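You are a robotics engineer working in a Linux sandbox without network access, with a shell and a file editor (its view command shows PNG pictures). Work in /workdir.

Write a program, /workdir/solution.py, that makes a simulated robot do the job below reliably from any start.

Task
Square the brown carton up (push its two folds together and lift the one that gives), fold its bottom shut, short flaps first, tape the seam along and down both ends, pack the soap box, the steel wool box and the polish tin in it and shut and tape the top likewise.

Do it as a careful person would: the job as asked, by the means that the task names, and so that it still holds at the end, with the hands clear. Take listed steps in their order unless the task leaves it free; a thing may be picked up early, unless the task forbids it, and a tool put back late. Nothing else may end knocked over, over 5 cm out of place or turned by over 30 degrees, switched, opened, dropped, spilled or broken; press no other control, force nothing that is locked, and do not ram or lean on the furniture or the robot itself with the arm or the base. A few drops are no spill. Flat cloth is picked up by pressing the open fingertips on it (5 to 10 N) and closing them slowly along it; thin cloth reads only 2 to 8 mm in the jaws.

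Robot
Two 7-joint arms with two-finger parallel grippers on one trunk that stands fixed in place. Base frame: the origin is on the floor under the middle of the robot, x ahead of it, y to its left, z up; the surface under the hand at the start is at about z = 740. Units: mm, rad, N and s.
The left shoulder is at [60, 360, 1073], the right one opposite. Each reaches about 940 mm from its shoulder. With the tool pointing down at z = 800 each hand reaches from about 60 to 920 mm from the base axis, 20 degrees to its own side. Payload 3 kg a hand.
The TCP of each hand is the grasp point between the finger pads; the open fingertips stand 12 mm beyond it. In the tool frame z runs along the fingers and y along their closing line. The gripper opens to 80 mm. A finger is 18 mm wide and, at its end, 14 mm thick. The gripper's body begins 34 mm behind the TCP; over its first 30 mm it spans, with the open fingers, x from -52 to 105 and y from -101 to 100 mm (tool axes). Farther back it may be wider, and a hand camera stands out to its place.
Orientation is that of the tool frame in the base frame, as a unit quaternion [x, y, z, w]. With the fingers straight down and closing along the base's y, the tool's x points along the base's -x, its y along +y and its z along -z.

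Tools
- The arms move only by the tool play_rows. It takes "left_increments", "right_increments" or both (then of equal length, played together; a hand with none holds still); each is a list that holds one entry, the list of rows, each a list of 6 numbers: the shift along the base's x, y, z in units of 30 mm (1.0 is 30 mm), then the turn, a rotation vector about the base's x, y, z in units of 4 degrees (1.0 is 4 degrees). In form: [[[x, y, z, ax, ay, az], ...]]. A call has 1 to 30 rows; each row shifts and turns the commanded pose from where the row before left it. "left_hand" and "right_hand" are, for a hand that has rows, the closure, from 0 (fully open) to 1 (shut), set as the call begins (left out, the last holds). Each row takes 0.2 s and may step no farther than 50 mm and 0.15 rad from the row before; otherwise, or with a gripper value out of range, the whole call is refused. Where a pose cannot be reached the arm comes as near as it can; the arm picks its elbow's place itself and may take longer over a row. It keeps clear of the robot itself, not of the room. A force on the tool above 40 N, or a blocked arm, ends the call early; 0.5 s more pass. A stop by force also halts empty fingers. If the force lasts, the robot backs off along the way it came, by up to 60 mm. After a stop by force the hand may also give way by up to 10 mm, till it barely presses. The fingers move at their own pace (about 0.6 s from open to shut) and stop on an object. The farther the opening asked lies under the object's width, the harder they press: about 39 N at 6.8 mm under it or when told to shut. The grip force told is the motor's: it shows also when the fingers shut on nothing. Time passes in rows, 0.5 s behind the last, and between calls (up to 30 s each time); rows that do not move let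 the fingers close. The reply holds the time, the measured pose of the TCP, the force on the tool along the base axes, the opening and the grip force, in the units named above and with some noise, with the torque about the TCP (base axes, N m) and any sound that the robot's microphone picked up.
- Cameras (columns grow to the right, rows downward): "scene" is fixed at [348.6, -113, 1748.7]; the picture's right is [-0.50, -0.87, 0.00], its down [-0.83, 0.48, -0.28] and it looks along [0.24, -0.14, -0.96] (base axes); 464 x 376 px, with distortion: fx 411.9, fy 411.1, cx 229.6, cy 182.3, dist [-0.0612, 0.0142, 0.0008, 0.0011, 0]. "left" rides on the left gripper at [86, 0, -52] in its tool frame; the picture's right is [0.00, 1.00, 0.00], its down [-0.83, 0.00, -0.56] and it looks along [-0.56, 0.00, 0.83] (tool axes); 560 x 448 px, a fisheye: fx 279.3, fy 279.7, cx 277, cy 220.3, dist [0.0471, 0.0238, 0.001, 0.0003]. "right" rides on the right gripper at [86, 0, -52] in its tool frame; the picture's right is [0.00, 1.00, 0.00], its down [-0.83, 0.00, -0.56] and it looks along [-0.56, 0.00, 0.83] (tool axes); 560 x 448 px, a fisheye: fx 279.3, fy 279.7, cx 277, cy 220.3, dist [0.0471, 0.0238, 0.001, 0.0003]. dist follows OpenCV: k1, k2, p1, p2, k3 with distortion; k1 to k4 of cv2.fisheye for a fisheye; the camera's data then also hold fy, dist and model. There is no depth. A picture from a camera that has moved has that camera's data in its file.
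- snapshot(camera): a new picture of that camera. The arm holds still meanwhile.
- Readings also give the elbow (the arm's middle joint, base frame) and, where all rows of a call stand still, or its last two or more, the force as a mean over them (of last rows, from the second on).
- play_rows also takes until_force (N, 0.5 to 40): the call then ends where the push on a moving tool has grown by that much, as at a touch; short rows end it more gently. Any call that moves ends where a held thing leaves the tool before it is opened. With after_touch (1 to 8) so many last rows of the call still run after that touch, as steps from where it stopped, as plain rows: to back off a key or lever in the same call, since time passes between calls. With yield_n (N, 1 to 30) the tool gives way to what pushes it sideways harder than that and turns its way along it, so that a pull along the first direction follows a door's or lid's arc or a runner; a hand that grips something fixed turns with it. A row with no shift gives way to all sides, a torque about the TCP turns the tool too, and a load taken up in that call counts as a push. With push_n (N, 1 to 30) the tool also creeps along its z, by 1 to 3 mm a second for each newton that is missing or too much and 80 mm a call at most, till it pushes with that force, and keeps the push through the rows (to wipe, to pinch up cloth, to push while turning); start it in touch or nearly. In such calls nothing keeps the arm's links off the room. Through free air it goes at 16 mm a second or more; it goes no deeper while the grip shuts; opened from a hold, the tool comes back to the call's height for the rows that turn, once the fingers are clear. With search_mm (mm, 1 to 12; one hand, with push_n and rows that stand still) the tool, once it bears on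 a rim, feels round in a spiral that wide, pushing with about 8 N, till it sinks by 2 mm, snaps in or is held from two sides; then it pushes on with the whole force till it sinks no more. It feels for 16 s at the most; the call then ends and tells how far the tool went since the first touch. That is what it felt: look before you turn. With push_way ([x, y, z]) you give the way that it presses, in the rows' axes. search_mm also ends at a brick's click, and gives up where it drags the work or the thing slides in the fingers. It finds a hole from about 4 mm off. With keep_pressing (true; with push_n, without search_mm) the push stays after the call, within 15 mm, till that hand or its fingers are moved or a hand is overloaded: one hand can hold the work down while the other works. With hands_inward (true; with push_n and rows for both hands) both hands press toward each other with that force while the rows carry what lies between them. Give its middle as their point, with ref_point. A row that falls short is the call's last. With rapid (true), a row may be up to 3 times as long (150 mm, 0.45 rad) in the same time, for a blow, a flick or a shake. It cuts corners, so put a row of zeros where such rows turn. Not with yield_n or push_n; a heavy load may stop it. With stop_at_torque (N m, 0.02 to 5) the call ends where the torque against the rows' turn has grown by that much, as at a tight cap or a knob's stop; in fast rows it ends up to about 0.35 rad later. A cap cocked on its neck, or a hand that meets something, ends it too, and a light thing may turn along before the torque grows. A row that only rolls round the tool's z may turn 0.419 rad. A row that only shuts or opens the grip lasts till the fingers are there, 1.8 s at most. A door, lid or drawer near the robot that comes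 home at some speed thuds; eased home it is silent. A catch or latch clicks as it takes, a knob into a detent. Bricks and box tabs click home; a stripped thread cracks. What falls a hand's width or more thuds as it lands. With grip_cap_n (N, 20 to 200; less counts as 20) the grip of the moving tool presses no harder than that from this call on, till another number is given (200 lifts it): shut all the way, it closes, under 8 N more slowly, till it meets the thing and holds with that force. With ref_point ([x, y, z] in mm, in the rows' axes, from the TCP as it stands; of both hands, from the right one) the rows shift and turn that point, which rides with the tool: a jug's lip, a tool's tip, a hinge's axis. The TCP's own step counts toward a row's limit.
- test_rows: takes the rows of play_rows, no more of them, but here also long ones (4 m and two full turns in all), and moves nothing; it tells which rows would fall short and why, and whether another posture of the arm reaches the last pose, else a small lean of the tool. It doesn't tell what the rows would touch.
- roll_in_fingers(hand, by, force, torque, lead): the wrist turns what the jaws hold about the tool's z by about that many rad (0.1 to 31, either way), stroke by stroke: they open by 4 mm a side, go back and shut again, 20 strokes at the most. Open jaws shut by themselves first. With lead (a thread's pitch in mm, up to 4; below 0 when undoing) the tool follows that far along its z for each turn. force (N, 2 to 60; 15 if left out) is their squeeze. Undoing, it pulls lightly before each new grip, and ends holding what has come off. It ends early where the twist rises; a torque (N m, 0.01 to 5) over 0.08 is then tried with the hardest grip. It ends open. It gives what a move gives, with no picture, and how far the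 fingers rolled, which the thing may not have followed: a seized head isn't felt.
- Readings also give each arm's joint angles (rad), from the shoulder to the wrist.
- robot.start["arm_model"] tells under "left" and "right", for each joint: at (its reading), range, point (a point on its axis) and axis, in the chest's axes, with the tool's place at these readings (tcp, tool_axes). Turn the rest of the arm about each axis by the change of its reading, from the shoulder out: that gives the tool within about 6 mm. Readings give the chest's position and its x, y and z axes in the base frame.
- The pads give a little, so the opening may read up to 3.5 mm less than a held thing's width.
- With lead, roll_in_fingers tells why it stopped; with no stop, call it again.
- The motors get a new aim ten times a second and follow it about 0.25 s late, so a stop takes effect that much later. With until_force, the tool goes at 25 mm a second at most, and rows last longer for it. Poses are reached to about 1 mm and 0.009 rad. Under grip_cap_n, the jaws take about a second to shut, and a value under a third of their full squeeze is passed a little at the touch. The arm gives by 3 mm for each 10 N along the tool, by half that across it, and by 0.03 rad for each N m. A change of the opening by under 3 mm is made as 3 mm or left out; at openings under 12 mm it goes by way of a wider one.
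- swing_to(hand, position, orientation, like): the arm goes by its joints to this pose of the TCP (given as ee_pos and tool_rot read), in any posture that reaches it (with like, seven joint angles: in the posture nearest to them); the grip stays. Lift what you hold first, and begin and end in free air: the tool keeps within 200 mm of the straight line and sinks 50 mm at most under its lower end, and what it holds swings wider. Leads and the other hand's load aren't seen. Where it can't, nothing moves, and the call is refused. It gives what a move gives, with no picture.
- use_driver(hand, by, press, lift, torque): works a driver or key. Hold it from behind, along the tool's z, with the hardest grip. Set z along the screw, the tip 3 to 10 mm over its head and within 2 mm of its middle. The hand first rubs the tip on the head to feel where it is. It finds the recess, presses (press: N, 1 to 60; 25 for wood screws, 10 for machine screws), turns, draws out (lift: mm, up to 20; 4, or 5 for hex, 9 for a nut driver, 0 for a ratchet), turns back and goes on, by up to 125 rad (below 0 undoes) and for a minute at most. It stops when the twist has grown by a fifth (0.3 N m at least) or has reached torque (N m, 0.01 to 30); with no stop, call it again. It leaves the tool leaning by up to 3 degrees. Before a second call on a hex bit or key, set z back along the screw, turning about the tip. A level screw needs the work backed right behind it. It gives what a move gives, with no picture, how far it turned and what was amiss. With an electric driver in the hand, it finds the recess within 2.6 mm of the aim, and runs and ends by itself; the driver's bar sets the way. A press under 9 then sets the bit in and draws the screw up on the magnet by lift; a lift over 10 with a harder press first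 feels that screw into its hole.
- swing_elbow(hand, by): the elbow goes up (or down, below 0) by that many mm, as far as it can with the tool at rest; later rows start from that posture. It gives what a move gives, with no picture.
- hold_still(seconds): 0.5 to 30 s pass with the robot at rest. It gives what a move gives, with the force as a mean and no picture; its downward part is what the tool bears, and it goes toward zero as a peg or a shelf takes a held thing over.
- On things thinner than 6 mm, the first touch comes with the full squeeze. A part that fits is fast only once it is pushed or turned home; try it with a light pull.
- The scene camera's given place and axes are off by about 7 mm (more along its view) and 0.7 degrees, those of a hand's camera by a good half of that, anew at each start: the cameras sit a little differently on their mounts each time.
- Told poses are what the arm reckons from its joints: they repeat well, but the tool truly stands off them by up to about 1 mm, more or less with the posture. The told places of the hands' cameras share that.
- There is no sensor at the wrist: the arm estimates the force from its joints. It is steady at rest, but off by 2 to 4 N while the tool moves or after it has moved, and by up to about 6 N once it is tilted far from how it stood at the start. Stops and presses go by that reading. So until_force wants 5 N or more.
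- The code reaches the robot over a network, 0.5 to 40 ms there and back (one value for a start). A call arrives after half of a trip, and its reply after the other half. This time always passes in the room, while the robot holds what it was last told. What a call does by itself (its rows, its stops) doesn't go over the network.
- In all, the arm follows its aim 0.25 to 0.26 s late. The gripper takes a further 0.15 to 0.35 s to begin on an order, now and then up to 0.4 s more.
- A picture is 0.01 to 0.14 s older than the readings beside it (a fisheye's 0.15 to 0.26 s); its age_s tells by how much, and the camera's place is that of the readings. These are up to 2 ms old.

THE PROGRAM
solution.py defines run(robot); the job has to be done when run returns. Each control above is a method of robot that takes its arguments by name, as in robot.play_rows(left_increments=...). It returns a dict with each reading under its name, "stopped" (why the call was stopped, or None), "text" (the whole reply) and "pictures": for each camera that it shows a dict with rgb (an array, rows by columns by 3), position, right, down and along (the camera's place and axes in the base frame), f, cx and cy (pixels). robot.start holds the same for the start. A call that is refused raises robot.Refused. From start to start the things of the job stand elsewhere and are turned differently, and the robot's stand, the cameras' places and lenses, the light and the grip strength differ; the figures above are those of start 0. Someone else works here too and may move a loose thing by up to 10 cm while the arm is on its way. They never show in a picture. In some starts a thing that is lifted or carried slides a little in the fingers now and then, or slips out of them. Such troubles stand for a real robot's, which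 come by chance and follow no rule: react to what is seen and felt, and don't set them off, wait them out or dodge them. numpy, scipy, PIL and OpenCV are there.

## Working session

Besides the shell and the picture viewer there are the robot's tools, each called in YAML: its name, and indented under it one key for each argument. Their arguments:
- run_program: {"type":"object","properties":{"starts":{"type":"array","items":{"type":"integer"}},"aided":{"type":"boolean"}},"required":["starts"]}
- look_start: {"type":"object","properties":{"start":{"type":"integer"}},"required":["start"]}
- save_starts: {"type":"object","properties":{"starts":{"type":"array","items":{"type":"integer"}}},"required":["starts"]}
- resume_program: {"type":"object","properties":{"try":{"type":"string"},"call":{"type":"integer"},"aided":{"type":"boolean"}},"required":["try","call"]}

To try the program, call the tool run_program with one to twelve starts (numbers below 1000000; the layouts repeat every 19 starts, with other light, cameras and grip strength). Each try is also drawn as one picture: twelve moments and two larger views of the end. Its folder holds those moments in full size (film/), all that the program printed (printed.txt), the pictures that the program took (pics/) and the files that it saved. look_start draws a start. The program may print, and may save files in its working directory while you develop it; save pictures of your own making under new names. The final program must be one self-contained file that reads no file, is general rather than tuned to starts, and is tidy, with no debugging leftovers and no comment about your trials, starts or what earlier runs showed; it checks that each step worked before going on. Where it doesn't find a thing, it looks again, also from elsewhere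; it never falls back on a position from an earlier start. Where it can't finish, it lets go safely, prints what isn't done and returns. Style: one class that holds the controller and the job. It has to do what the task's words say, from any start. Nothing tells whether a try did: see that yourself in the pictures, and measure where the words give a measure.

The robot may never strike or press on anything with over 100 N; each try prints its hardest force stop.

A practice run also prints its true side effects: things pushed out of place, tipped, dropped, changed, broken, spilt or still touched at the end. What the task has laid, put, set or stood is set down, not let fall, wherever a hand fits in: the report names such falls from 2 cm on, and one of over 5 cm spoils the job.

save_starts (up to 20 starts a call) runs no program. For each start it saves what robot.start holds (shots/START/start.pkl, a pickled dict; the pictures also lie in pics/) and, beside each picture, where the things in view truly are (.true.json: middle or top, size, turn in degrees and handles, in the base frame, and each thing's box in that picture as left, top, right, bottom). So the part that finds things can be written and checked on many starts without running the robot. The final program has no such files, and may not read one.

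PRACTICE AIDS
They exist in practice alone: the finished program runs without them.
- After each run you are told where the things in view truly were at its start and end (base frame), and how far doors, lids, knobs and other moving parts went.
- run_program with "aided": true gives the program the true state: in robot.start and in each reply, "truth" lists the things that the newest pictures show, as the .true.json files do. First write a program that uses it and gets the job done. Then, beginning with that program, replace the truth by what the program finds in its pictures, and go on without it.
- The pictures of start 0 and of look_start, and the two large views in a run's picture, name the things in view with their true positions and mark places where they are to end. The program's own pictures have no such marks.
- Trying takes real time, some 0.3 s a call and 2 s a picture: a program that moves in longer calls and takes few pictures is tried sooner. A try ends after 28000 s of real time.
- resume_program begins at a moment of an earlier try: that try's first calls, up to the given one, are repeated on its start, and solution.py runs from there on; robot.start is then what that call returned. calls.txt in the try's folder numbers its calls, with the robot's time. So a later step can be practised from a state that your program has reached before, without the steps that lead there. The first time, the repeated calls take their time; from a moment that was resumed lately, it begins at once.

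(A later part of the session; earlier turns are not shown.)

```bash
            enters, leaves = cuts.min(0).max(-1), cuts.max(0).min(-1)
            seen &= (enters > leaves) | (enters > short) | (leaves < 0)
        return seen

    @staticmethod
    def sample(picture, pixels):
        return cv2.remap(picture['tint'], pixels.astype(np.float32), None, cv2.INTER_LINEAR)

    def tint_at(self, picture, points):
        return self.sample(picture, self.project(picture, points))

    @staticmethod
    def coloured(tint, colour):
        hue, tolerance, least, most = colour
        saturation = np.hypot(tint[..., 0], tint[..., 1])
        return (np.abs(wrap(bearing(tint) - hue)) < tolerance) & (saturation > least) & (saturation < most)

    # ---------------------------------------------------------------- finding things

    def sight(self, name, pictures, around=(600, 0), reach=(400, 800)):
        """Fits a thing's outline to each patch of its colour. Returns the best (place, yaw), if one fits."""
        colour, shape = LOOKS[name]
        cell = max(reach) / 260
        top = TABLE + shape[:, 2].max()
        plane = lattice(*[np.arange(mid - half, mid + half, cell) for mid, half in zip(around, reach)], top)
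        ways = ring(1).T
        size = cv2.contourArea(cv2.convexHull(shape[:, :2].astype(np.float32))) ** 0.5
        best, least = None, 3 + size / 20
        for picture in pictures:
            position = self.eye(picture)[0]
            mask = self.coloured(self.tint_at(picture, plane), colour).astype(np.uint8)
            for operation, width in ((cv2.MORPH_CLOSE, 9), (cv2.MORPH_OPEN, size / 10)):
                kernel = cv2.getStructuringElement(cv2.MORPH_ELLIPSE, (int(width / cell) | 1,) * 2)
                mask = cv2.morphologyEx(mask, operation, kernel)

            def misfit(guess, extent):
                rays = shape @ turn(Z, guess[2]).T + [*guess[:2], TABLE] - position
                return ((position + rays * (top - position[2]) / rays[:, 2:]) @ ways).max(0) - extent

            for patch in cv2.findContours(mask, cv2.RETR_EXTERNAL, cv2.CHAIN_APPROX_SIMPLE)[0]:
                if not 0.6 < cv2.contourArea(cv2.convexHull(patch)) ** 0.5 * cell / size < 2:
                    continue
                seen = (plane[patch[:, 0, 1], patch[:, 0, 0]] @ ways).max(0)
                guesses = [[*-2 * (ways * misfit([0, 0, yaw], seen)).mean(1)[:2], yaw] for yaw in range(0, 180, 15)]
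                fit = least_squares(misfit, min(guesses, key=lambda guess: np.abs(misfit(guess, seen)).sum()),
                                    loss='soft_l1', args=[seen])
                if np.abs(fit.fun).mean() < least:
                    best, least = (np.array([*fit.x[:2], TABLE]), fit.x[2]), np.abs(fit.fun).mean()
        return best

    def find(self, name, hand):
        """Looks for a thing where it was last seen, then over the whole table from other places."""
        found = name in self.places and self.sight(name, self.look(hand), self.places[name][0], (300, 300))
        for aside, inward, ahead in ((270, 0, -60), (300, -35, -20), (250, 35, -60), (280, 0, 50)):
            if not found:
                self.move(self.by(**{hand: (TABLE + 350 - self.aim[hand][0][2]) * Z}),
                          {hand: self.lookout(hand, 350, aside, inward, ahead)})
                found = self.sight(name, self.look(hand, 'scene'))
        if not found:
            raise Trouble(f'the {name} is nowhere to be seen')
        self.places[name] = found

    def survey(self):
        """Finds the things and the table's free part, and chooses where to work and where the goods wait."""
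        self.stand_by(350, aside=170, inward=0, ahead=-60)
        pictures = self.look()
        self.move({'left': self.lookout('left', 350, 380, 0, -40), 'right': self.lookout('right', 350, 310, 0, -40)})
        pictures += self.look(*HANDS, 'scene')
        self.places = {name: found for name in LOOKS if (found := self.sight(name, pictures))}

        cells = lattice(np.arange(250, 850, 4), np.arange(-150, 750, 4), TABLE)
        seen, taken = np.zeros((2, *cells.shape[:2]), bool)
        for picture in pictures[0], pictures[2]:
            tint, visible = self.tint_at(picture, cells), self.visible(picture, cells)
            seen |= visible
            taken |= visible & ~(self.coloured(cv2.blur(tint, (3, 3)), GREY) & (tint[..., 2] > -0.9))
        count, labels = cv2.connectedComponents((seen & ~taken).astype(np.uint8), connectivity=4)
        if count < 2:
            raise Trouble('the table is not to be seen')
        free = labels == np.bincount(labels[labels > 0]).argmax()
        edge = np.percentile(cells[free.argmax(0), 0, 0][free.any(0)], 20)
        self.spot = np.maximum(HANDY_SPOT, (edge + HALF_TUBE) * X)

        room = cv2.distanceTransform(np.pad(free, 1).astype(np.uint8), cv2.DIST_L2, 5)[1:-1, 1:-1] * 4
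        spots = cells[(room > 68) & (cells[..., 0] > 435) & (cells[..., 1] > self.flat_spot()[1] + 415)]
        for name in GOODS:
            if not len(spots):
                raise Trouble('there is no room to put the goods aside')
            self.aside[name] = spots[np.argmin(spots @ [0.3, 1, 0])]
            spots = spots[np.linalg.norm(spots - self.aside[name], axis=1) > 120]

    # ---------------------------------------------------------------- measuring the carton

    @staticmethod
    def boards(carton):
        """The carton as boxes: the wall, the flap in work and the other flap of each side."""
        parts = []
        for k, angle in enumerate(carton.flaps):
            middle, out, half, height = ((HALF_L * X, heading(-carton.skew), HALF_W, SHORT_WALL) if k < 2 else
                                         (HALF_W * heading(90 - carton.skew), Y, HALF_L, LONG_WALL))
            middle, out = (-1) ** k * (middle + out * BOARD / 2), (-1) ** k * out
            hinge = np.array([-out[1], out[0], 0])
            parts.append((middle, [hinge, out, Z], (half, BOARD / 2, height / 2)))
            for up, bend in ((Z, angle), (-Z, 90 if carton.stance == 'upright' else 0)):
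                way, normal = up * cos(bend) - out * sin(bend), up * sin(bend) + out * cos(bend)
                parts.append((middle + (up * height + way * FLAP) / 2, [hinge, normal, way], (half - 3, BOARD / 2, FLAP / 2)))
        frame = turn(Z, carton.yaw) @ STANCES[carton.stance]
        boxes = [(frame @ centre, frame @ np.transpose(axes), np.array(half)) for centre, axes, half in parts]
        lowest = min(centre[2] - np.abs(axes[2]) @ half for centre, axes, half in boxes)
        return [(carton.centre + centre - lowest * Z, axes, half) for centre, axes, half in boxes]

    def silhouettes(self, pictures, carton):
        """Draws the carton as each picture would show it, at half size."""
        outlines = np.array([centre + BORDER * half @ axes.T for centre, axes, half in self.boards(carton)])
        masks = np.zeros((len(pictures), *pictures[0]['tint'][::2, ::2, 0].shape), np.uint8)
        for picture, mask in zip(pictures, masks):
            for outline in (self.project(picture, outlines) * 8).astype(np.int32):
                cv2.fillPoly(mask, [outline], 1, shift=4)
        return masks

    def edges(self, pictures, models, only=range(12)):
        """Follows the visible edges of the first model (carton, cameras' mounts).

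        Returns for points on them how strong an edge the pictures show at ACROSS pixels from there,
        and by how many pixels that way the same points lie in the other models.
        """
        boxes = self.boards(models[0][0])
        board, local = [], []
        for k, (axis, other), side, face in itertools.product(only, ((X, Z), (Z, X)), (-1, 1), (-Y, Y)):
            half = boxes[k][2]
            for place in np.linspace(-1, 1, int(half @ axis / 5))[1:-1]:
                point = (place * axis + side * other) * half
                board.append(k)
                local.append([point + face * half, point + face * half + axis, point + 6 * side * other])

        def points(boards):
            centres, axes = (np.array([box[i] for box in boards])[board] for i in (0, 1))
            return centres + np.einsum('nij,nkj->kni', axes, local)

        here, onward, beyond = points(boxes)
        others = [(points(self.boards(carton))[0], mounts) for carton, mounts in models]
        joined = np.any([(np.abs((beyond - centre) @ axes) < half).all(1) for centre, axes, half in boxes], 0)
        strengths, shifts = [np.zeros((1, len(ACROSS)))], [np.zeros((1, len(models)))]
        for picture in pictures:
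            seen = self.visible(picture, here, boxes) & ~joined
            if seen.any():
                pixels, further = self.project(picture, np.array([here[seen], onward[seen]]), models[0][1])
                normal = (further - pixels)[:, ::-1] * [1, -1] / np.linalg.norm(further - pixels, axis=1)[:, None]
                before, after = (self.sample(picture, pixels[:, None] + (ACROSS[:, None] + d) * normal[:, None])
                                 for d in (-0.7, 0.7))
                contrast = np.square((after - before) * [20, 20, 10]).sum(2)
                strengths.append(contrast / (contrast + 1))
                shifts.append(np.transpose([((self.project(picture, there[seen], mounts) - pixels) * normal).sum(1)
                                            for there, mounts in others]))
        return np.vstack(strengths), np.vstack(shifts)[:, 1:]

    def fit(self, pictures, model, guess, spread):
        """Finds the numbers with which the model's edges lie on the pictures'. `spread` is how unsure each guess is."""
        numbers = np.array(guess, float)
        prior = np.diag(3 / np.square(spread))
        for widths in ((5, 3), (2, 1.5)):
            strength, shift = self.edges(pictures, [model(numbers + nudge) for nudge in [0, *np.eye(len(guess)) / 10]])
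            slope, change = shift * 10, np.zeros(len(guess))
            for width in np.repeat(widths, 25):
                weight = strength * np.exp(-0.5 * ((ACROSS - (slope @ change)[:, None]) / width) ** 2)
                change = np.linalg.solve((slope.T * weight.sum(1)) @ slope + prior,
                                         slope.T @ (weight @ ACROSS) + prior @ (guess - numbers))
            numbers += change
        return numbers

    def measure(self, pictures, expected):
        """Fits the carton's silhouette, each open flap and then all edges. Returns it and how well it matches."""
        card = np.array([self.coloured(picture['tint'][::2, ::2], BROWN_OR_TAPE) for picture in pictures]) - 0.5

        def shaped(x, y, yaw, skew, *flaps):
            return Carton(np.array([x, y, TABLE]), yaw, expected.stance, skew, flaps)

        def mismatch(place):
            return -card[self.silhouettes(pictures, shaped(*place, *expected.flaps)) > 0].sum()

        def support(k, angle):
            strength, _ = self.edges(pictures, [(shaped(*place, *flaps[:k], angle, *flaps[k + 1:]), None)], [3 * k + 1])
            return (strength[:, np.abs(ACROSS) < 2].mean(1) - strength.mean(1)).sum() / (len(strength) + 20)

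        simplex = np.vstack([np.zeros(4), np.diag([40, 40, 15, -8])]) + [*expected.centre[:2], expected.yaw, expected.skew]
        place = min((minimize(mismatch, simplex[0], method='Nelder-Mead',
                              options={'initial_simplex': simplex + [0, 0, twist, 0], 'xatol': 0.7, 'fatol': 20})
                     for twist in (0, -45, 35)), key=lambda result: result.fun).x
        place[2] = expected.yaw + wrap(place[2] - expected.yaw, 180)
        flaps = list(expected.flaps)
        loose = expected.stance != 'lying' and min(flaps) < 89
        for k in (2, 3, 0, 1) if loose else ():
            flaps[k] = max(range(-66, 100, 3), key=lambda angle: support(k, angle) + 0.03 * (abs(angle - flaps[k]) < 8))
        carton = shaped(*self.fit(pictures, lambda numbers: (shaped(*numbers), None), np.r_[place, flaps],
                                  [6, 6, 3, 3] + [6 if loose else 0.05] * 4))
        masks = self.silhouettes(pictures, carton)
        around = np.array([cv2.dilate(mask, np.ones((13, 13))) - mask for mask in masks])
        return carton, (card * masks).sum() / (masks.sum() + 1) - (card * around).sum() / (around.sum() + 1)

    def locate(self, **changes):
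        """Checks that the carton has changed in these ways, and measures it."""
        expected = self.carton._replace(**changes)
        carton, match = self.measure(self.look(), expected)
        if match < 0.55:
            self.stand_by(400, aside=240, inward=30)
            carton, match = self.measure(self.look(), expected)
        if match < 0.55:
            raise Trouble(f'the carton is not seen {expected.stance}')
        self.carton = carton

    def calibrate(self):
        """Learns how the cameras sit on the hands: however these turn, the flat carton must show in one place."""
        def model(numbers):
            carton = self.carton._replace(centre=np.r_[numbers[:2], TABLE], yaw=numbers[2], skew=numbers[3])
            return carton, {**self.mounts, 'left': numbers[4:10], 'right': numbers[10:]}

        pictures = []
        for aside, inward, ahead in ((150, -15, -85), (150, 90, 0), (140, 40, -85)):
            self.move({hand: shifted(self.lookout(hand, 260, aside, inward, ahead), self.carton.centre - self.spot)
                       for hand in HANDS})
            pictures += self.look()
        guess = np.r_[self.carton.centre[:2], self.carton.yaw, FLAT, np.zeros(12)]
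        self.carton, self.mounts = model(self.fit(pictures, model, guess, [8, 8, 3, 1] + [4, 4, 5, 0.4, 0.4, 0.4] * 2))

E
cat > dev/d_job.py <<'E'
    @property
    def along(self):
        return heading(self.carton.yaw)

    @property
    def across(self):
        return heading(self.carton.yaw + 90)

    @property
    def rim(self):
        """The height of the creases of the long flaps in work."""
        return LONG_WALL + (BOARD / 2 if self.carton.stance == 'upright' else FLAP)

    def at(self, along, across, up):
        return self.carton.centre + along * self.along + across * self.across + up * Z

    def is_at(self, spot, yaw, tolerance):
        return np.linalg.norm(self.carton.centre - spot) < tolerance and abs(self.carton.yaw - yaw) < tolerance / 3

    # ---------------------------------------------------------------- taking and setting down

    def take(self, hand, name, parts, grasp, width, hover):
        """Hovers till the thing's parts are seen where grasp() expects them, then grips and lifts it."""
        for part in set(parts) - set(self.places):
            self.find(part, hand)
        self.move({hand: shifted(grasp(), 190 * Z)}, grip={hand: 80}, rest=0)
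        for _ in range(TRIES):
            before = grasp()
            self.move({hand: shifted(before, hover)})
            for part in parts:
                self.find(part, hand)
            if np.linalg.norm(grasp()[0] - before[0]) < 15:
                break
        self.move({hand: shifted(grasp(), 65 * Z)}, grip={hand: width + 24}, step=30)
        self.move({hand: grasp()}, step=5, guard=10)
        self.grip(hand, 0)
        if not 0.55 * width < self.width(hand) < width + 4:
            raise Trouble(f'the {name} is not in the fingers')
        self.held[hand] = name, self.aim[hand]

    def set_down(self, hand, pose, slack=20):
        """Lowers what the hand holds to this pose, or till it stands on something, and lets go."""
        with suppress(Trouble):
            self.move({hand: pose}, step=5, guard=12)
        self.grip(hand, self.width(hand) + slack)
        del self.held[hand]
        self.move(self.by(**{hand: 40 * Z}), step=14, rest=0)

    def put_back(self, hand):
        pose = self.held[hand][1]
        self.move({hand: shifted(pose, 300 * Z + 30 * Y)}, {hand: shifted(pose, 50 * Z)}, step=35, twist=7)
        self.set_down(hand, pose, 26)
        self.move(self.by(**{hand: 130 * Z - 30 * X}))

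    def pick(self, name, lean=0):
        """Lifts a good with the left hand, whose fingers lean by `lean` toward the camera's side."""
        length, width, height = GOODS[name]

        def grasp():
            centre, yaw = self.places[name]
            now = bearing(self.aim['left'][1][:, 0])
            side = heading(150 if length == width else now + wrap(yaw - now, 180))
            off_middle = 10 if lean and length > width else 0
            return placed(centre + (height - 15) * Z + off_middle * side, tool(side * sin(lean) - Z * cos(lean), side))

        self.take('left', name, [name], grasp, width, 80 * Z)
        self.move(self.by(left=80 * Z), step=25, rest=0)

    def put_aside(self, name):
        self.pick(name)
        down = placed(self.aside[name] + (GOODS[name][2] - 14) * Z, DOWN)
        self.move({'left': shifted(down, 80 * Z)}, {'left': shifted(down, 50 * Z)})
        self.set_down('left', down)
        self.move(self.by(left=90 * Z))
        self.places[name] = self.aside[name], 0.0
        self.find(name, 'left')
        if self.places[name][0][1] < self.aside[name][1] - 30:
            raise Trouble(f'the {name} is still in the way')

    # ---------------------------------------------------------------- setting the carton up

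    def flat_spot(self):
        """Where the flat carton is opened: at the work spot, if the right hand keeps off the tape gun there."""
        spot = self.spot - HALF_W * Y
        if 'tape roll' in self.places:
            spot[1] = max(spot[1], self.places['tape roll'][0][1] + 360)
        return spot

    def slide_flat(self):
        """Presses on the flat carton with both hands and slides it to where there is room."""
        def press(up):
            return {'left': placed(self.at(-135, 0, 8 + up), tool(-Z, -self.along)),
                    'right': placed(self.at(115, 0, 12.5 + up), tool(-Z, self.along))}

        self.stand_by(350, aside=230, inward=10, ahead=-60)
        self.find('flat carton', 'right')
        centre, yaw = self.places['flat carton']
        self.carton = Carton(centre, wrap(yaw + 90, 180) - 90, 'lying', FLAT, OPEN)
        self.move(press(130), press(45), grip={'left': 70, 'right': 70})
        self.move(press(6), step=5, guard=10)
        self.move(press(-3), step=2)
        self.carton = self.carton._replace(centre=self.flat_spot(), yaw=-90.0)
        self.move(press(-3), step=12, twist=2)
        self.move(press(50), step=15, rest=0)
        self.stand_by(280)
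        self.locate()
        if not self.is_at(self.flat_spot(), -90, 20):
            raise Trouble('the flat carton did not slide along')
        self.calibrate()

    def at_folds(self, angle, gap=0.0, up=0.0):
        """Both hands' fingertips against the folds of the lying carton, its short walls raised by `angle`."""
        angles, *columns = zip((12, -6, 0, 6, 0), (20, -6, 0, 4, 0), (30, -1, 0, 3, 0), (50, -1, 0, 3, 0), (60, 0, 0, 3, 1),
                               (90, 7.5, 30, 3, 1), (101, 16, 30, 3, 2), (112, 38, 30, 1, 3), (120, 38, 30, 0, 0.5))
        back, lean, push, down = (np.interp(angle, angles, column) for column in columns)
        middle = self.at(-HALF_W * sin(self.carton.skew), 0, up)
        left = middle - (HALF_L + back + gap) * self.along + (18 * sin(lean) + 2.2) * Z
        right = middle + (HALF_L + 2 * HALF_W * cos(angle) - push + gap) * self.along + (4 + 2 * HALF_W * sin(angle) - down) * Z
        return {'left': placed(left, tool(self.along * sin(lean) - Z * cos(lean), -self.along), -9 * X),
                'right': placed(right, tool(-self.along * sin(15) - Z * cos(15), self.along), -9 * X)}

    def square_up(self):
        """Pushes the folds together, lifts the one that gives and bends the walls on, so that they keep square."""
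        def right(*angles, gap=0.0, up=0.0):
            return [{'right': self.at_folds(angle, gap, up)['right']} for angle in angles]

        first = max(2, 90 - self.carton.skew)
        self.move(self.at_folds(first, 60, 190), self.at_folds(first, 16, 40), grip={'left': 45, 'right': 45})
        self.move(self.at_folds(first, 16, 4), step=5, guard=10)
        self.move(self.at_folds(first, 16), *[self.at_folds(first + more) for more in (0, 3, 6, 10)], step=2.5)
        self.move(*[self.at_folds(angle) for angle in range(20, 91, 10) if angle > first + 10], step=8)
        self.move(self.at_folds(101), self.at_folds(112), step=6)
        self.move(self.by(left=90 * Z - 120 * self.along), step=25, rest=0)
        self.move(*right(120, 128, 135), step=6)
        self.wait(12)
        self.move(*right(125, 115, 105, 95, gap=2, up=5), *right(90, gap=13, up=11), step=8, rest=0)
        self.move(self.by(left=120 * Z, right=50 * Z + 20 * self.along), step=30, rest=0)
        self.stand_by(330)
        self.locate(centre=self.at(-HALF_W * sin(self.carton.skew), 0, 0), skew=0.0)
        if abs(self.carton.skew) > 7:
            raise Trouble('the carton is not square')

    def quarter_turn(self, inward, half, heights, hold=(0, 0), start=45, shift=np.zeros(3)):
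        """Squeezes the carton between the two walls `half` from its middle and rolls its top away from the robot.

        The left hand pushes along `inward`. The middle is at `heights` before and after, the fingers touch
        at `hold` (away, up) from it, and the hands begin turned by `start`. It ends shifted by `shift`.
        """
        middle = self.at(0, 0, heights[0])
        way = turn(inward, start) @ -Z

        def squeeze(gap, part=0.0, up=0.0):
            station, rolled = {}, turn(inward, -90 * part)
            moved = self.at(0, 0, heights[0] * cos(90 * part) + heights[1] * sin(90 * part) + up) + shift * part
            for hand, side in HANDS.items():
                touch = middle + hold[0] * np.cross(Z, inward) + hold[1] * Z - side * inward * (half + gap)
                p, rot = placed(touch, tool(side * inward * cos(24) + way * sin(24), -way), 9 * X)
                station[hand] = moved + rolled @ (p - middle), rolled @ rot
            return station

        self.move(squeeze(55, up=170), squeeze(12), grip={'left': 64, 'right': 64}, step=25, rest=0)
        self.move(squeeze(-3.5), step=4)
        self.move(*[squeeze(-3.5, part, 12) for part in np.linspace(0, 1, 16)], step=14, rest=0)
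        self.move(squeeze(-3.5, 1, 1), step=4)
        self.move(squeeze(12, 1, 1), step=5, rest=0)
        self.move(squeeze(60, 1, 160), rest=0)
        self.stand_by(370)

    def stand_bottom_up(self):
        self.quarter_turn(self.along, HALF_L + BOARD, (HALF_W + BOARD, HALF_TUBE), (0, 8), 35, self.spot - self.carton.centre)
        self.locate(centre=self.spot, yaw=self.carton.yaw + 180, stance='bottom up')

    def bring_to_spot(self):
        """Pinches the left long flap and carries the open carton, just over the table, to the work spot."""
        def pinch(out, up=0.0):
            way = Z * cos(self.carton.flaps[2]) - self.across * sin(self.carton.flaps[2])
            return {'left': (self.at(0, HALF_W + BOARD / 2, self.rim + up) + (FLAP - 18 + out) * way, tool(-way, self.along))}

        for _ in range(2):
            if self.is_at(self.spot, HANDY_YAW, 15):
                return
            lift = 14 if self.carton.flaps[2] > -20 else 2
            self.move({**pinch(45, 20), 'right': self.lookout('right', 370, 310)}, pinch(45), grip={'left': 40})
            self.move(pinch(0), step=5, guard=10)
            self.grip('left', 0)
            self.move(pinch(0, lift), step=7, rest=0)
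            self.carton = self.carton._replace(centre=self.spot, yaw=HANDY_YAW)
            self.move(pinch(0, lift), step=15, twist=5)
            self.move(pinch(0), step=5)
            self.grip('left', 40)
            self.move(pinch(70), step=25, rest=0)
            self.stand_by(self.rim + 193)
            self.locate()

    def turn_upright(self):
        end = HALF_L + BOARD
        if self.carton.stance == 'bottom up':
            self.quarter_turn(-self.across, HALF_W + BOARD, (HALF_TUBE, end))
            self.locate(stance='on end')
        self.quarter_turn(-self.across, HALF_W + BOARD, (end, (LONG_WALL + BOARD) / 2), (-12, 0), 62, self.spot - self.carton.centre)
        self.locate(centre=self.spot, stance='upright', flaps=OPEN)

    # ---------------------------------------------------------------- the flaps

    def fold_short_flaps(self):
        """Bends both short flaps far into the carton and holds them, so that they spring back to level."""
        opening, steep = {'left': 42, 'right': 80}, {'left': 90, 'right': 76}

        def press(angle, gap=0.0, radius=None):
            station = {}
            radius = radius or np.interp(angle, [0, 90], [58, 40])
            for hand, side in HANDS.items():
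                inward = -side * self.along
                rot = tool(inward * cos(steep[hand]) - Z * sin(steep[hand]), np.cross(inward, Z))
                spread = inward * sin(steep[hand]) + Z * cos(steep[hand])
                way, outer = inward * sin(angle) + Z * cos(angle), Z * sin(angle) - inward * cos(angle)
                finger = max(0, -14 * spread @ outer, 20 - 0.35 * (angle + 90 - steep[hand]))
                crease = self.at(side * (HALF_L + BOARD / 2), 0, self.rim - BOARD)
                station[hand] = placed(crease + radius * way + (BOARD / 2 + gap + finger) * outer - opening[hand] / 2 * spread, rot)
            return station

        self.bring_to_spot()
        first = min(*self.carton.flaps[:2], 40)
        self.move(press(first, 6, 95), grip=opening, step=35)
        self.move(press(first, 6), step=5, guard=10)
        self.move(*[press(angle) for angle in np.linspace(first, 147, 22)])
        self.wait(12)
        self.move(*[press(angle) for angle in np.linspace(147, 60, 9)], press(25, 5, 100), rest=0)
        self.stand_by(self.rim + 193)
        self.locate(flaps=(86, 86, *self.carton.flaps[2:]))
        if min(self.carton.flaps[:2]) < 80.5:
            raise Trouble('a short flap sprang back up')

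    def on_long_flaps(self, angle, radius, gap, face, steep):
        """Both hands' fingertips on the long flaps' outer (face = 1) or inner (face = -1) sides."""
        station = {}
        for hand, side in HANDS.items():
            inward = -side * self.across
            rot = tool(inward * cos(steep) - Z * sin(steep), -inward)
            normal = face * (Z * sin(angle) - inward * cos(angle))
            touch = self.at(0, side * (HALF_W + BOARD / 2), self.rim) + radius * (inward * sin(angle) + Z * cos(angle))
            station[hand] = placed(touch + normal * (BOARD / 2 + gap + 9 * abs(rot[:, 0] @ normal)), rot)
        return station

    def spread_long_flaps(self):
        """Bends the long flaps outward, out of the way of the hand that packs."""
        def press(angle, radius=58, gap=0):
            return self.on_long_flaps(angle, radius, gap, -1, 60)

        self.bring_to_spot()
        self.move(press(0, 130, 5), press(0, 95, 18), grip={'left': 60, 'right': 60})
        self.move(press(0, gap=18), step=5, guard=10)
        self.move(*[press(angle, 58 + angle / 8) for angle in np.linspace(0, -75, 13)], step=10)
        self.wait(5)
        self.move(press(-50, 55), press(-25, 60), press(-15, 130), step=25, rest=0)
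        self.stand_by(self.rim + 193)
        self.locate(flaps=(0, 0, -41, -41))
        if max(self.carton.flaps[2:]) > -32:
            raise Trouble('a long flap sprang back up')

    def holding(self, along, across, skew, steep, press):
        """The open left hand pressing on the shut flaps, its fingers' line `skew` off the seam."""
        inward = heading(self.carton.yaw - 90 + skew)
        rot = tool(inward * cos(steep) - Z * sin(steep), -inward)
        return {'left': placed(self.at(along, across, self.rim + BOARD / 2 - press), rot, 9 * X)}

    def fold_long_flaps(self):
        """Folds both long flaps down and leaves the left hand holding them both."""
        def press(angle, gap=-1.0):
            radius, steep = (np.interp(angle, [-50, 0, 90], values) for values in ([66, 60, 40], [55, 55, 48]))
            return self.on_long_flaps(angle, radius, gap, 1, steep)

        def beside(up):
            return {hand: shifted(press(first, 12)[hand], side * 20 * self.across + up * Z) for hand, side in HANDS.items()}

        first = min(*self.carton.flaps[2:], 30) - 3
        self.move(beside(90), beside(0), press(first, 12), grip={'left': 80, 'right': 80}, step=25, rest=0)
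        self.move(*[press(angle) for angle in np.arange(first, 90, 5)], press(90), press(90, -5))
        self.wait(3)
        if max(self.pose(hand)[0][2] - self.aim[hand][0][2] for hand in HANDS) > 8:
            raise Trouble('a long flap did not go down')
        self.move(self.by(left=50 * Z + 10 * self.across), self.holding(-48, 6, 26, 60, -50), step=20, rest=0)
        self.move(self.holding(-48, 0, 26, 60, -8), step=8, rest=0)
        self.move(self.holding(-48, 0, 26, 60, 6), step=3)
        self.move(self.by(right=20 * Z), self.by(right=90 * Z - 80 * self.across), step=15, rest=0)

    # ---------------------------------------------------------------- taping

    def handle_in_fingers(self):
        return self.coloured(self.look('right')[0]['tint'], RED)

    def take_gun(self):
        def grasp():
            roll, handle = self.places['tape roll'][0], self.places['gun handle'][0]
            lie = turn(Z, bearing(handle - roll) - bearing(GUN_HANDLE))
            return roll + lie @ GUN_GRIP, lie @ DOWN

        self.take('right', 'tape gun', ['tape roll', 'gun handle'], grasp, HANDLE, 170 * Z - 30 * X)
        before = self.handle_in_fingers()
        self.move(self.by(right=40 * Z), step=12, rest=0)
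        self.move(self.by(right=220 * Z + 30 * Y), step=35, rest=0)
        self.roll((95, 70, 76), step=35, twist=7)
        after = self.handle_in_fingers()
        if (before ^ after).sum() > 0.5 * before.sum():
            raise Trouble('the tape gun slid in the fingers')

    def roll(self, *points, step=6, twist=4.5, **options):
        """Leads the gun's roller through points (along, up from the shut flaps, slope of the handle)."""
        roller = DOWN.T @ (GUN_ROLLER - GUN_GRIP)
        top = self.at(0, 0, self.rim + BOARD / 2)
        self.move(*[{'right': placed(top + along * self.along + up * Z,
                                     tool(self.across, Z * sin(slope) - self.along * cos(slope)), roller - TIP * Z)}
                    for along, up, slope in points], step=step, twist=twist, **options)
        if abs(self.width('right') - HANDLE) > 3:
            raise Trouble('the tape gun twisted in the fingers')
        p, rot = self.pose('right')
        return np.array([self.along, Z]) @ (p + rot @ roller - top)

    def feel(self, along, up, slope, push):
        """Pushes the roller into a face by the vector `push` and returns where the face stops it."""
        aim = np.array([along, up]) + push
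        for _ in range(4):
            felt = self.roll((*aim, slope), step=2.5, rest=3)
            if (aim - felt) @ unit(push) > 0.55 * np.linalg.norm(push):
                return felt
            aim += 0.6 * np.array(push)
        raise Trouble('the roller did not meet the carton')

    def tape(self):
        """Rolls the tape up the far wall, along the seam and down the near wall, and cuts it there."""
        end = HALF_L + BOARD + ROLLER
        self.roll((end + 10, 30, 76), step=25)
        self.roll((end + 10, -20, 76), (end + 5, -47, 76), step=5, guard=10)
        self.carton = self.carton._replace(centre=self.at(self.feel(end, -47, 76, (-7.0, 0))[0] + 1 - end, 0, 0))
        self.roll((end - 9, -47, 76), (end - 9, -12, 76), rest=0)
        self.roll((end - 5, -2, 76), (end - 1, 6, 76), (end - 9, 17, 76), (98, 19, 76), step=4, rest=0)
        top = self.feel(98, ROLLER, 76, (0, -3.5))[1]
        self.roll((96, top - 3.5, 76), (60, top - 3.5, 72), step=5)
        self.move(self.by(left=16 * Z), self.holding(0, 54, 0, 46, -10), step=12, rest=0)
        self.move(self.holding(0, 54, 0, 46, 7), step=3)
        self.roll((-30, top - 4, 58), (-104, top - 5, 43), step=10)
        self.roll((-108, top + 4, 45), (-end - 3, top + 3, 50), (-end - 12, 2, 50), (-end - 11, -20, 45), rest=0)
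        near = self.feel(-end, -20, 42, (5.0, 0))[0]
        self.roll((near + 5, -26, 42), (near + 5, -47, 42), step=5)
        for slope in (50, 53, 56, 59):
            self.roll((near + 4, -47, slope))
            if 'snap' in self.readings['text']:
                break
        self.roll((-end - 25, -40, slope), step=10, rest=0)
        self.roll((-end - 25, 50, 70), step=25, rest=0)
        self.move(self.by(left=20 * Z), step=10, rest=0)
        self.move(self.by(left=110 * Z + 110 * self.across), rest=0)

    def inspect_tape(self):
        """Looks at both ends with the left hand: all along its way, the tape must show redder than the board."""
        for side in (1, -1):
            inward = -self.across * cos(35) - side * self.along * sin(35)
            view = placed(self.at(200 * side, 120, self.rim + 60), tool(inward * cos(65) - Z * sin(65), -inward), (86, 0, -64))
            self.move({'left': shifted(view, 50 * Z)}, {'left': view})
            picture = self.look('left')[0]
            self.move(self.by(left=50 * Z), rest=0)
            for along, up in ((HALF_L + BOARD, -46), (HALF_L + BOARD, -20), (97, 0), (65, 0), (32, 0), (5, 0)):
                on, off = self.tint_at(picture, np.array([[self.at(side * along, across * sign, self.rim + BOARD / 2 + up)
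                                                           for across in span for sign in (1, -1)]
                                                          for span in (range(0, 14), range(38, 52))]))[..., 0]
                if np.median(on) - np.median(off) < 0.045:
                    raise Trouble('the tape has a gap')

    def seal(self):
        self.fold_long_flaps()
        self.attempt(self.take_gun, hands=['right'])
        self.tape()
        self.put_back('right')
        self.stand_by(self.rim + 193, ['right'], aside=310)
        self.inspect_tape()
        self.stand_by(self.rim + 193)
        self.locate(flaps=SHUT)

    # ---------------------------------------------------------------- packing

    def inside(self, up, end=0, along=0):
        """The left hand in the carton. Tilted, its fingers reach toward the far (1) or near (-1) end."""
        tilt = {1: 11, 0: 0, -1: -18}[end]
        rot = turn(self.across, -tilt) @ tool(self.across * sin(LEAN) - Z * cos(LEAN), self.across)
        return {'left': placed(self.at(along + 1.33 * tilt, 21, BOARD + up), rot)}

    def look_inside(self, name):
        """How far along the carton a good lies in it, or None."""
        self.move({**self.inside(225), 'right': self.lookout('right', 300, 330)}, step=30)
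        found = self.sight(name, self.look('left'), self.carton.centre, (160, 160))
        if found and abs((found[0] - self.carton.centre) @ self.across) < HALF_W:
            return (found[0] - self.carton.centre) @ self.along
        return None

    def pack(self, name, end):
        """Sets a good on the carton's floor: in the middle (end = 0), or slid to an end by opening the fingers."""
        self.bring_to_spot()
        if self.look_inside(name) is None:
            self.pick(name, LEAN)
            up = GOODS[name][2] - 12 + {1: 4.5, 0: 0, -1: 7}[end]
            self.move(self.by(left=150 * Z), self.inside(225))
            self.move(self.inside(120), self.inside(up + 20, end), step=5, guard=15)
            self.set_down('left', self.inside(up, end)['left'], 18 if end else 12)
        if end:
            self.move(self.inside(65), self.inside(57, -end), grip={'left': 0}, step=10, twist=5)
            self.move(self.inside(27, -end), step=5, guard=15, rest=0)
            self.move(self.inside(24, 0, 4 * end), step=6, twist=4)
            self.grip('left', 35)
            self.grip('left', 70)
            self.move(self.inside(30), rest=0)
        along = self.look_inside(name)
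        if along is None or along * end < 66 * abs(end):
            raise Trouble(f'the {name} is not in its place in the carton')
        self.stand_by(self.rim + 193)
        self.locate()

    # ---------------------------------------------------------------- the job

    def back_off(self, hands):
        """Brings these hands clear; what they hold goes back to where they took it."""
        for hand in hands:
            if hand in self.held and self.width(hand) < 15:
                del self.held[hand]
        with suppress(Trouble):
            self.move(rest=5, grip={hand: self.width(hand) + 20 for hand in hands if hand not in self.held})
        with suppress(Trouble):
            self.move(self.by(**{hand: 25 * Z - 10 * self.aim[hand][1][:, 2] for hand in hands}), step=8, rest=0)
        with suppress(Trouble):
            self.move(self.by(**{hand: max(0, TABLE + 330 - self.aim[hand][0][2]) * Z for hand in hands}), step=20)
        for hand in hands:
            if hand in self.held:
                with suppress(Trouble):
                    self.move(self.by(**{hand: 120 * Z}), step=20)
                    self.put_back(hand)
        with suppress(Trouble):
            self.stand_by(370, [hand for hand in hands if hand not in self.held], aside=140 if self.carton and len(hands) > 1 else 310)

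    def attempt(self, step, *arguments, hands=HANDS):
        """Does a step. After a trouble it brings the hands clear, looks at the carton and tries again."""
        for tried in range(1, TRIES + 1):
            try:
                return step(*arguments)
            except Trouble:
                self.back_off(hands)
                if tried == TRIES:
                    raise
                if self.carton and hands is HANDS:
                    with suppress(Trouble):
                        self.locate()

    def steps(self):
        return [('looking over the table', self.survey),
                *[(f'moving the {name} out of the way', self.put_aside, name) for name in GOODS],
                ('sliding the carton to a free place', self.slide_flat),
                ('squaring the carton up', self.square_up),
                ('standing it bottom up', self.stand_bottom_up),
                ('folding the short bottom flaps', self.fold_short_flaps),
                ('shutting and taping the bottom', self.seal),
                ('turning the carton upright', self.turn_upright),
                ('opening its top wide', self.spread_long_flaps),
                *[(f'packing the {name}', self.pack, name, end) for name, end in zip(GOODS, (-1, 1, 0))],
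                ('folding the short top flaps', self.fold_short_flaps),
                ('shutting and taping the top', self.seal)]

    def run(self):
        steps = self.steps()
        for done, (_, *step) in enumerate(steps):
            try:
                self.attempt(*step)
            except Trouble as trouble:
                print(f'Stopped: {trouble}. Not done:', ', '.join(title for title, *_ in steps[done:]) + '.')
                return
        print('The carton is packed and taped.')
E
cat > dev/z_final.py <<'E'


def run(robot):
    Packer(robot).run()
E
python3 --version; ./mk.sh $(cat parts) z_final; wc solution.py
```

```text
Python 3.13.15
  970  5993 50634 solution.py
```

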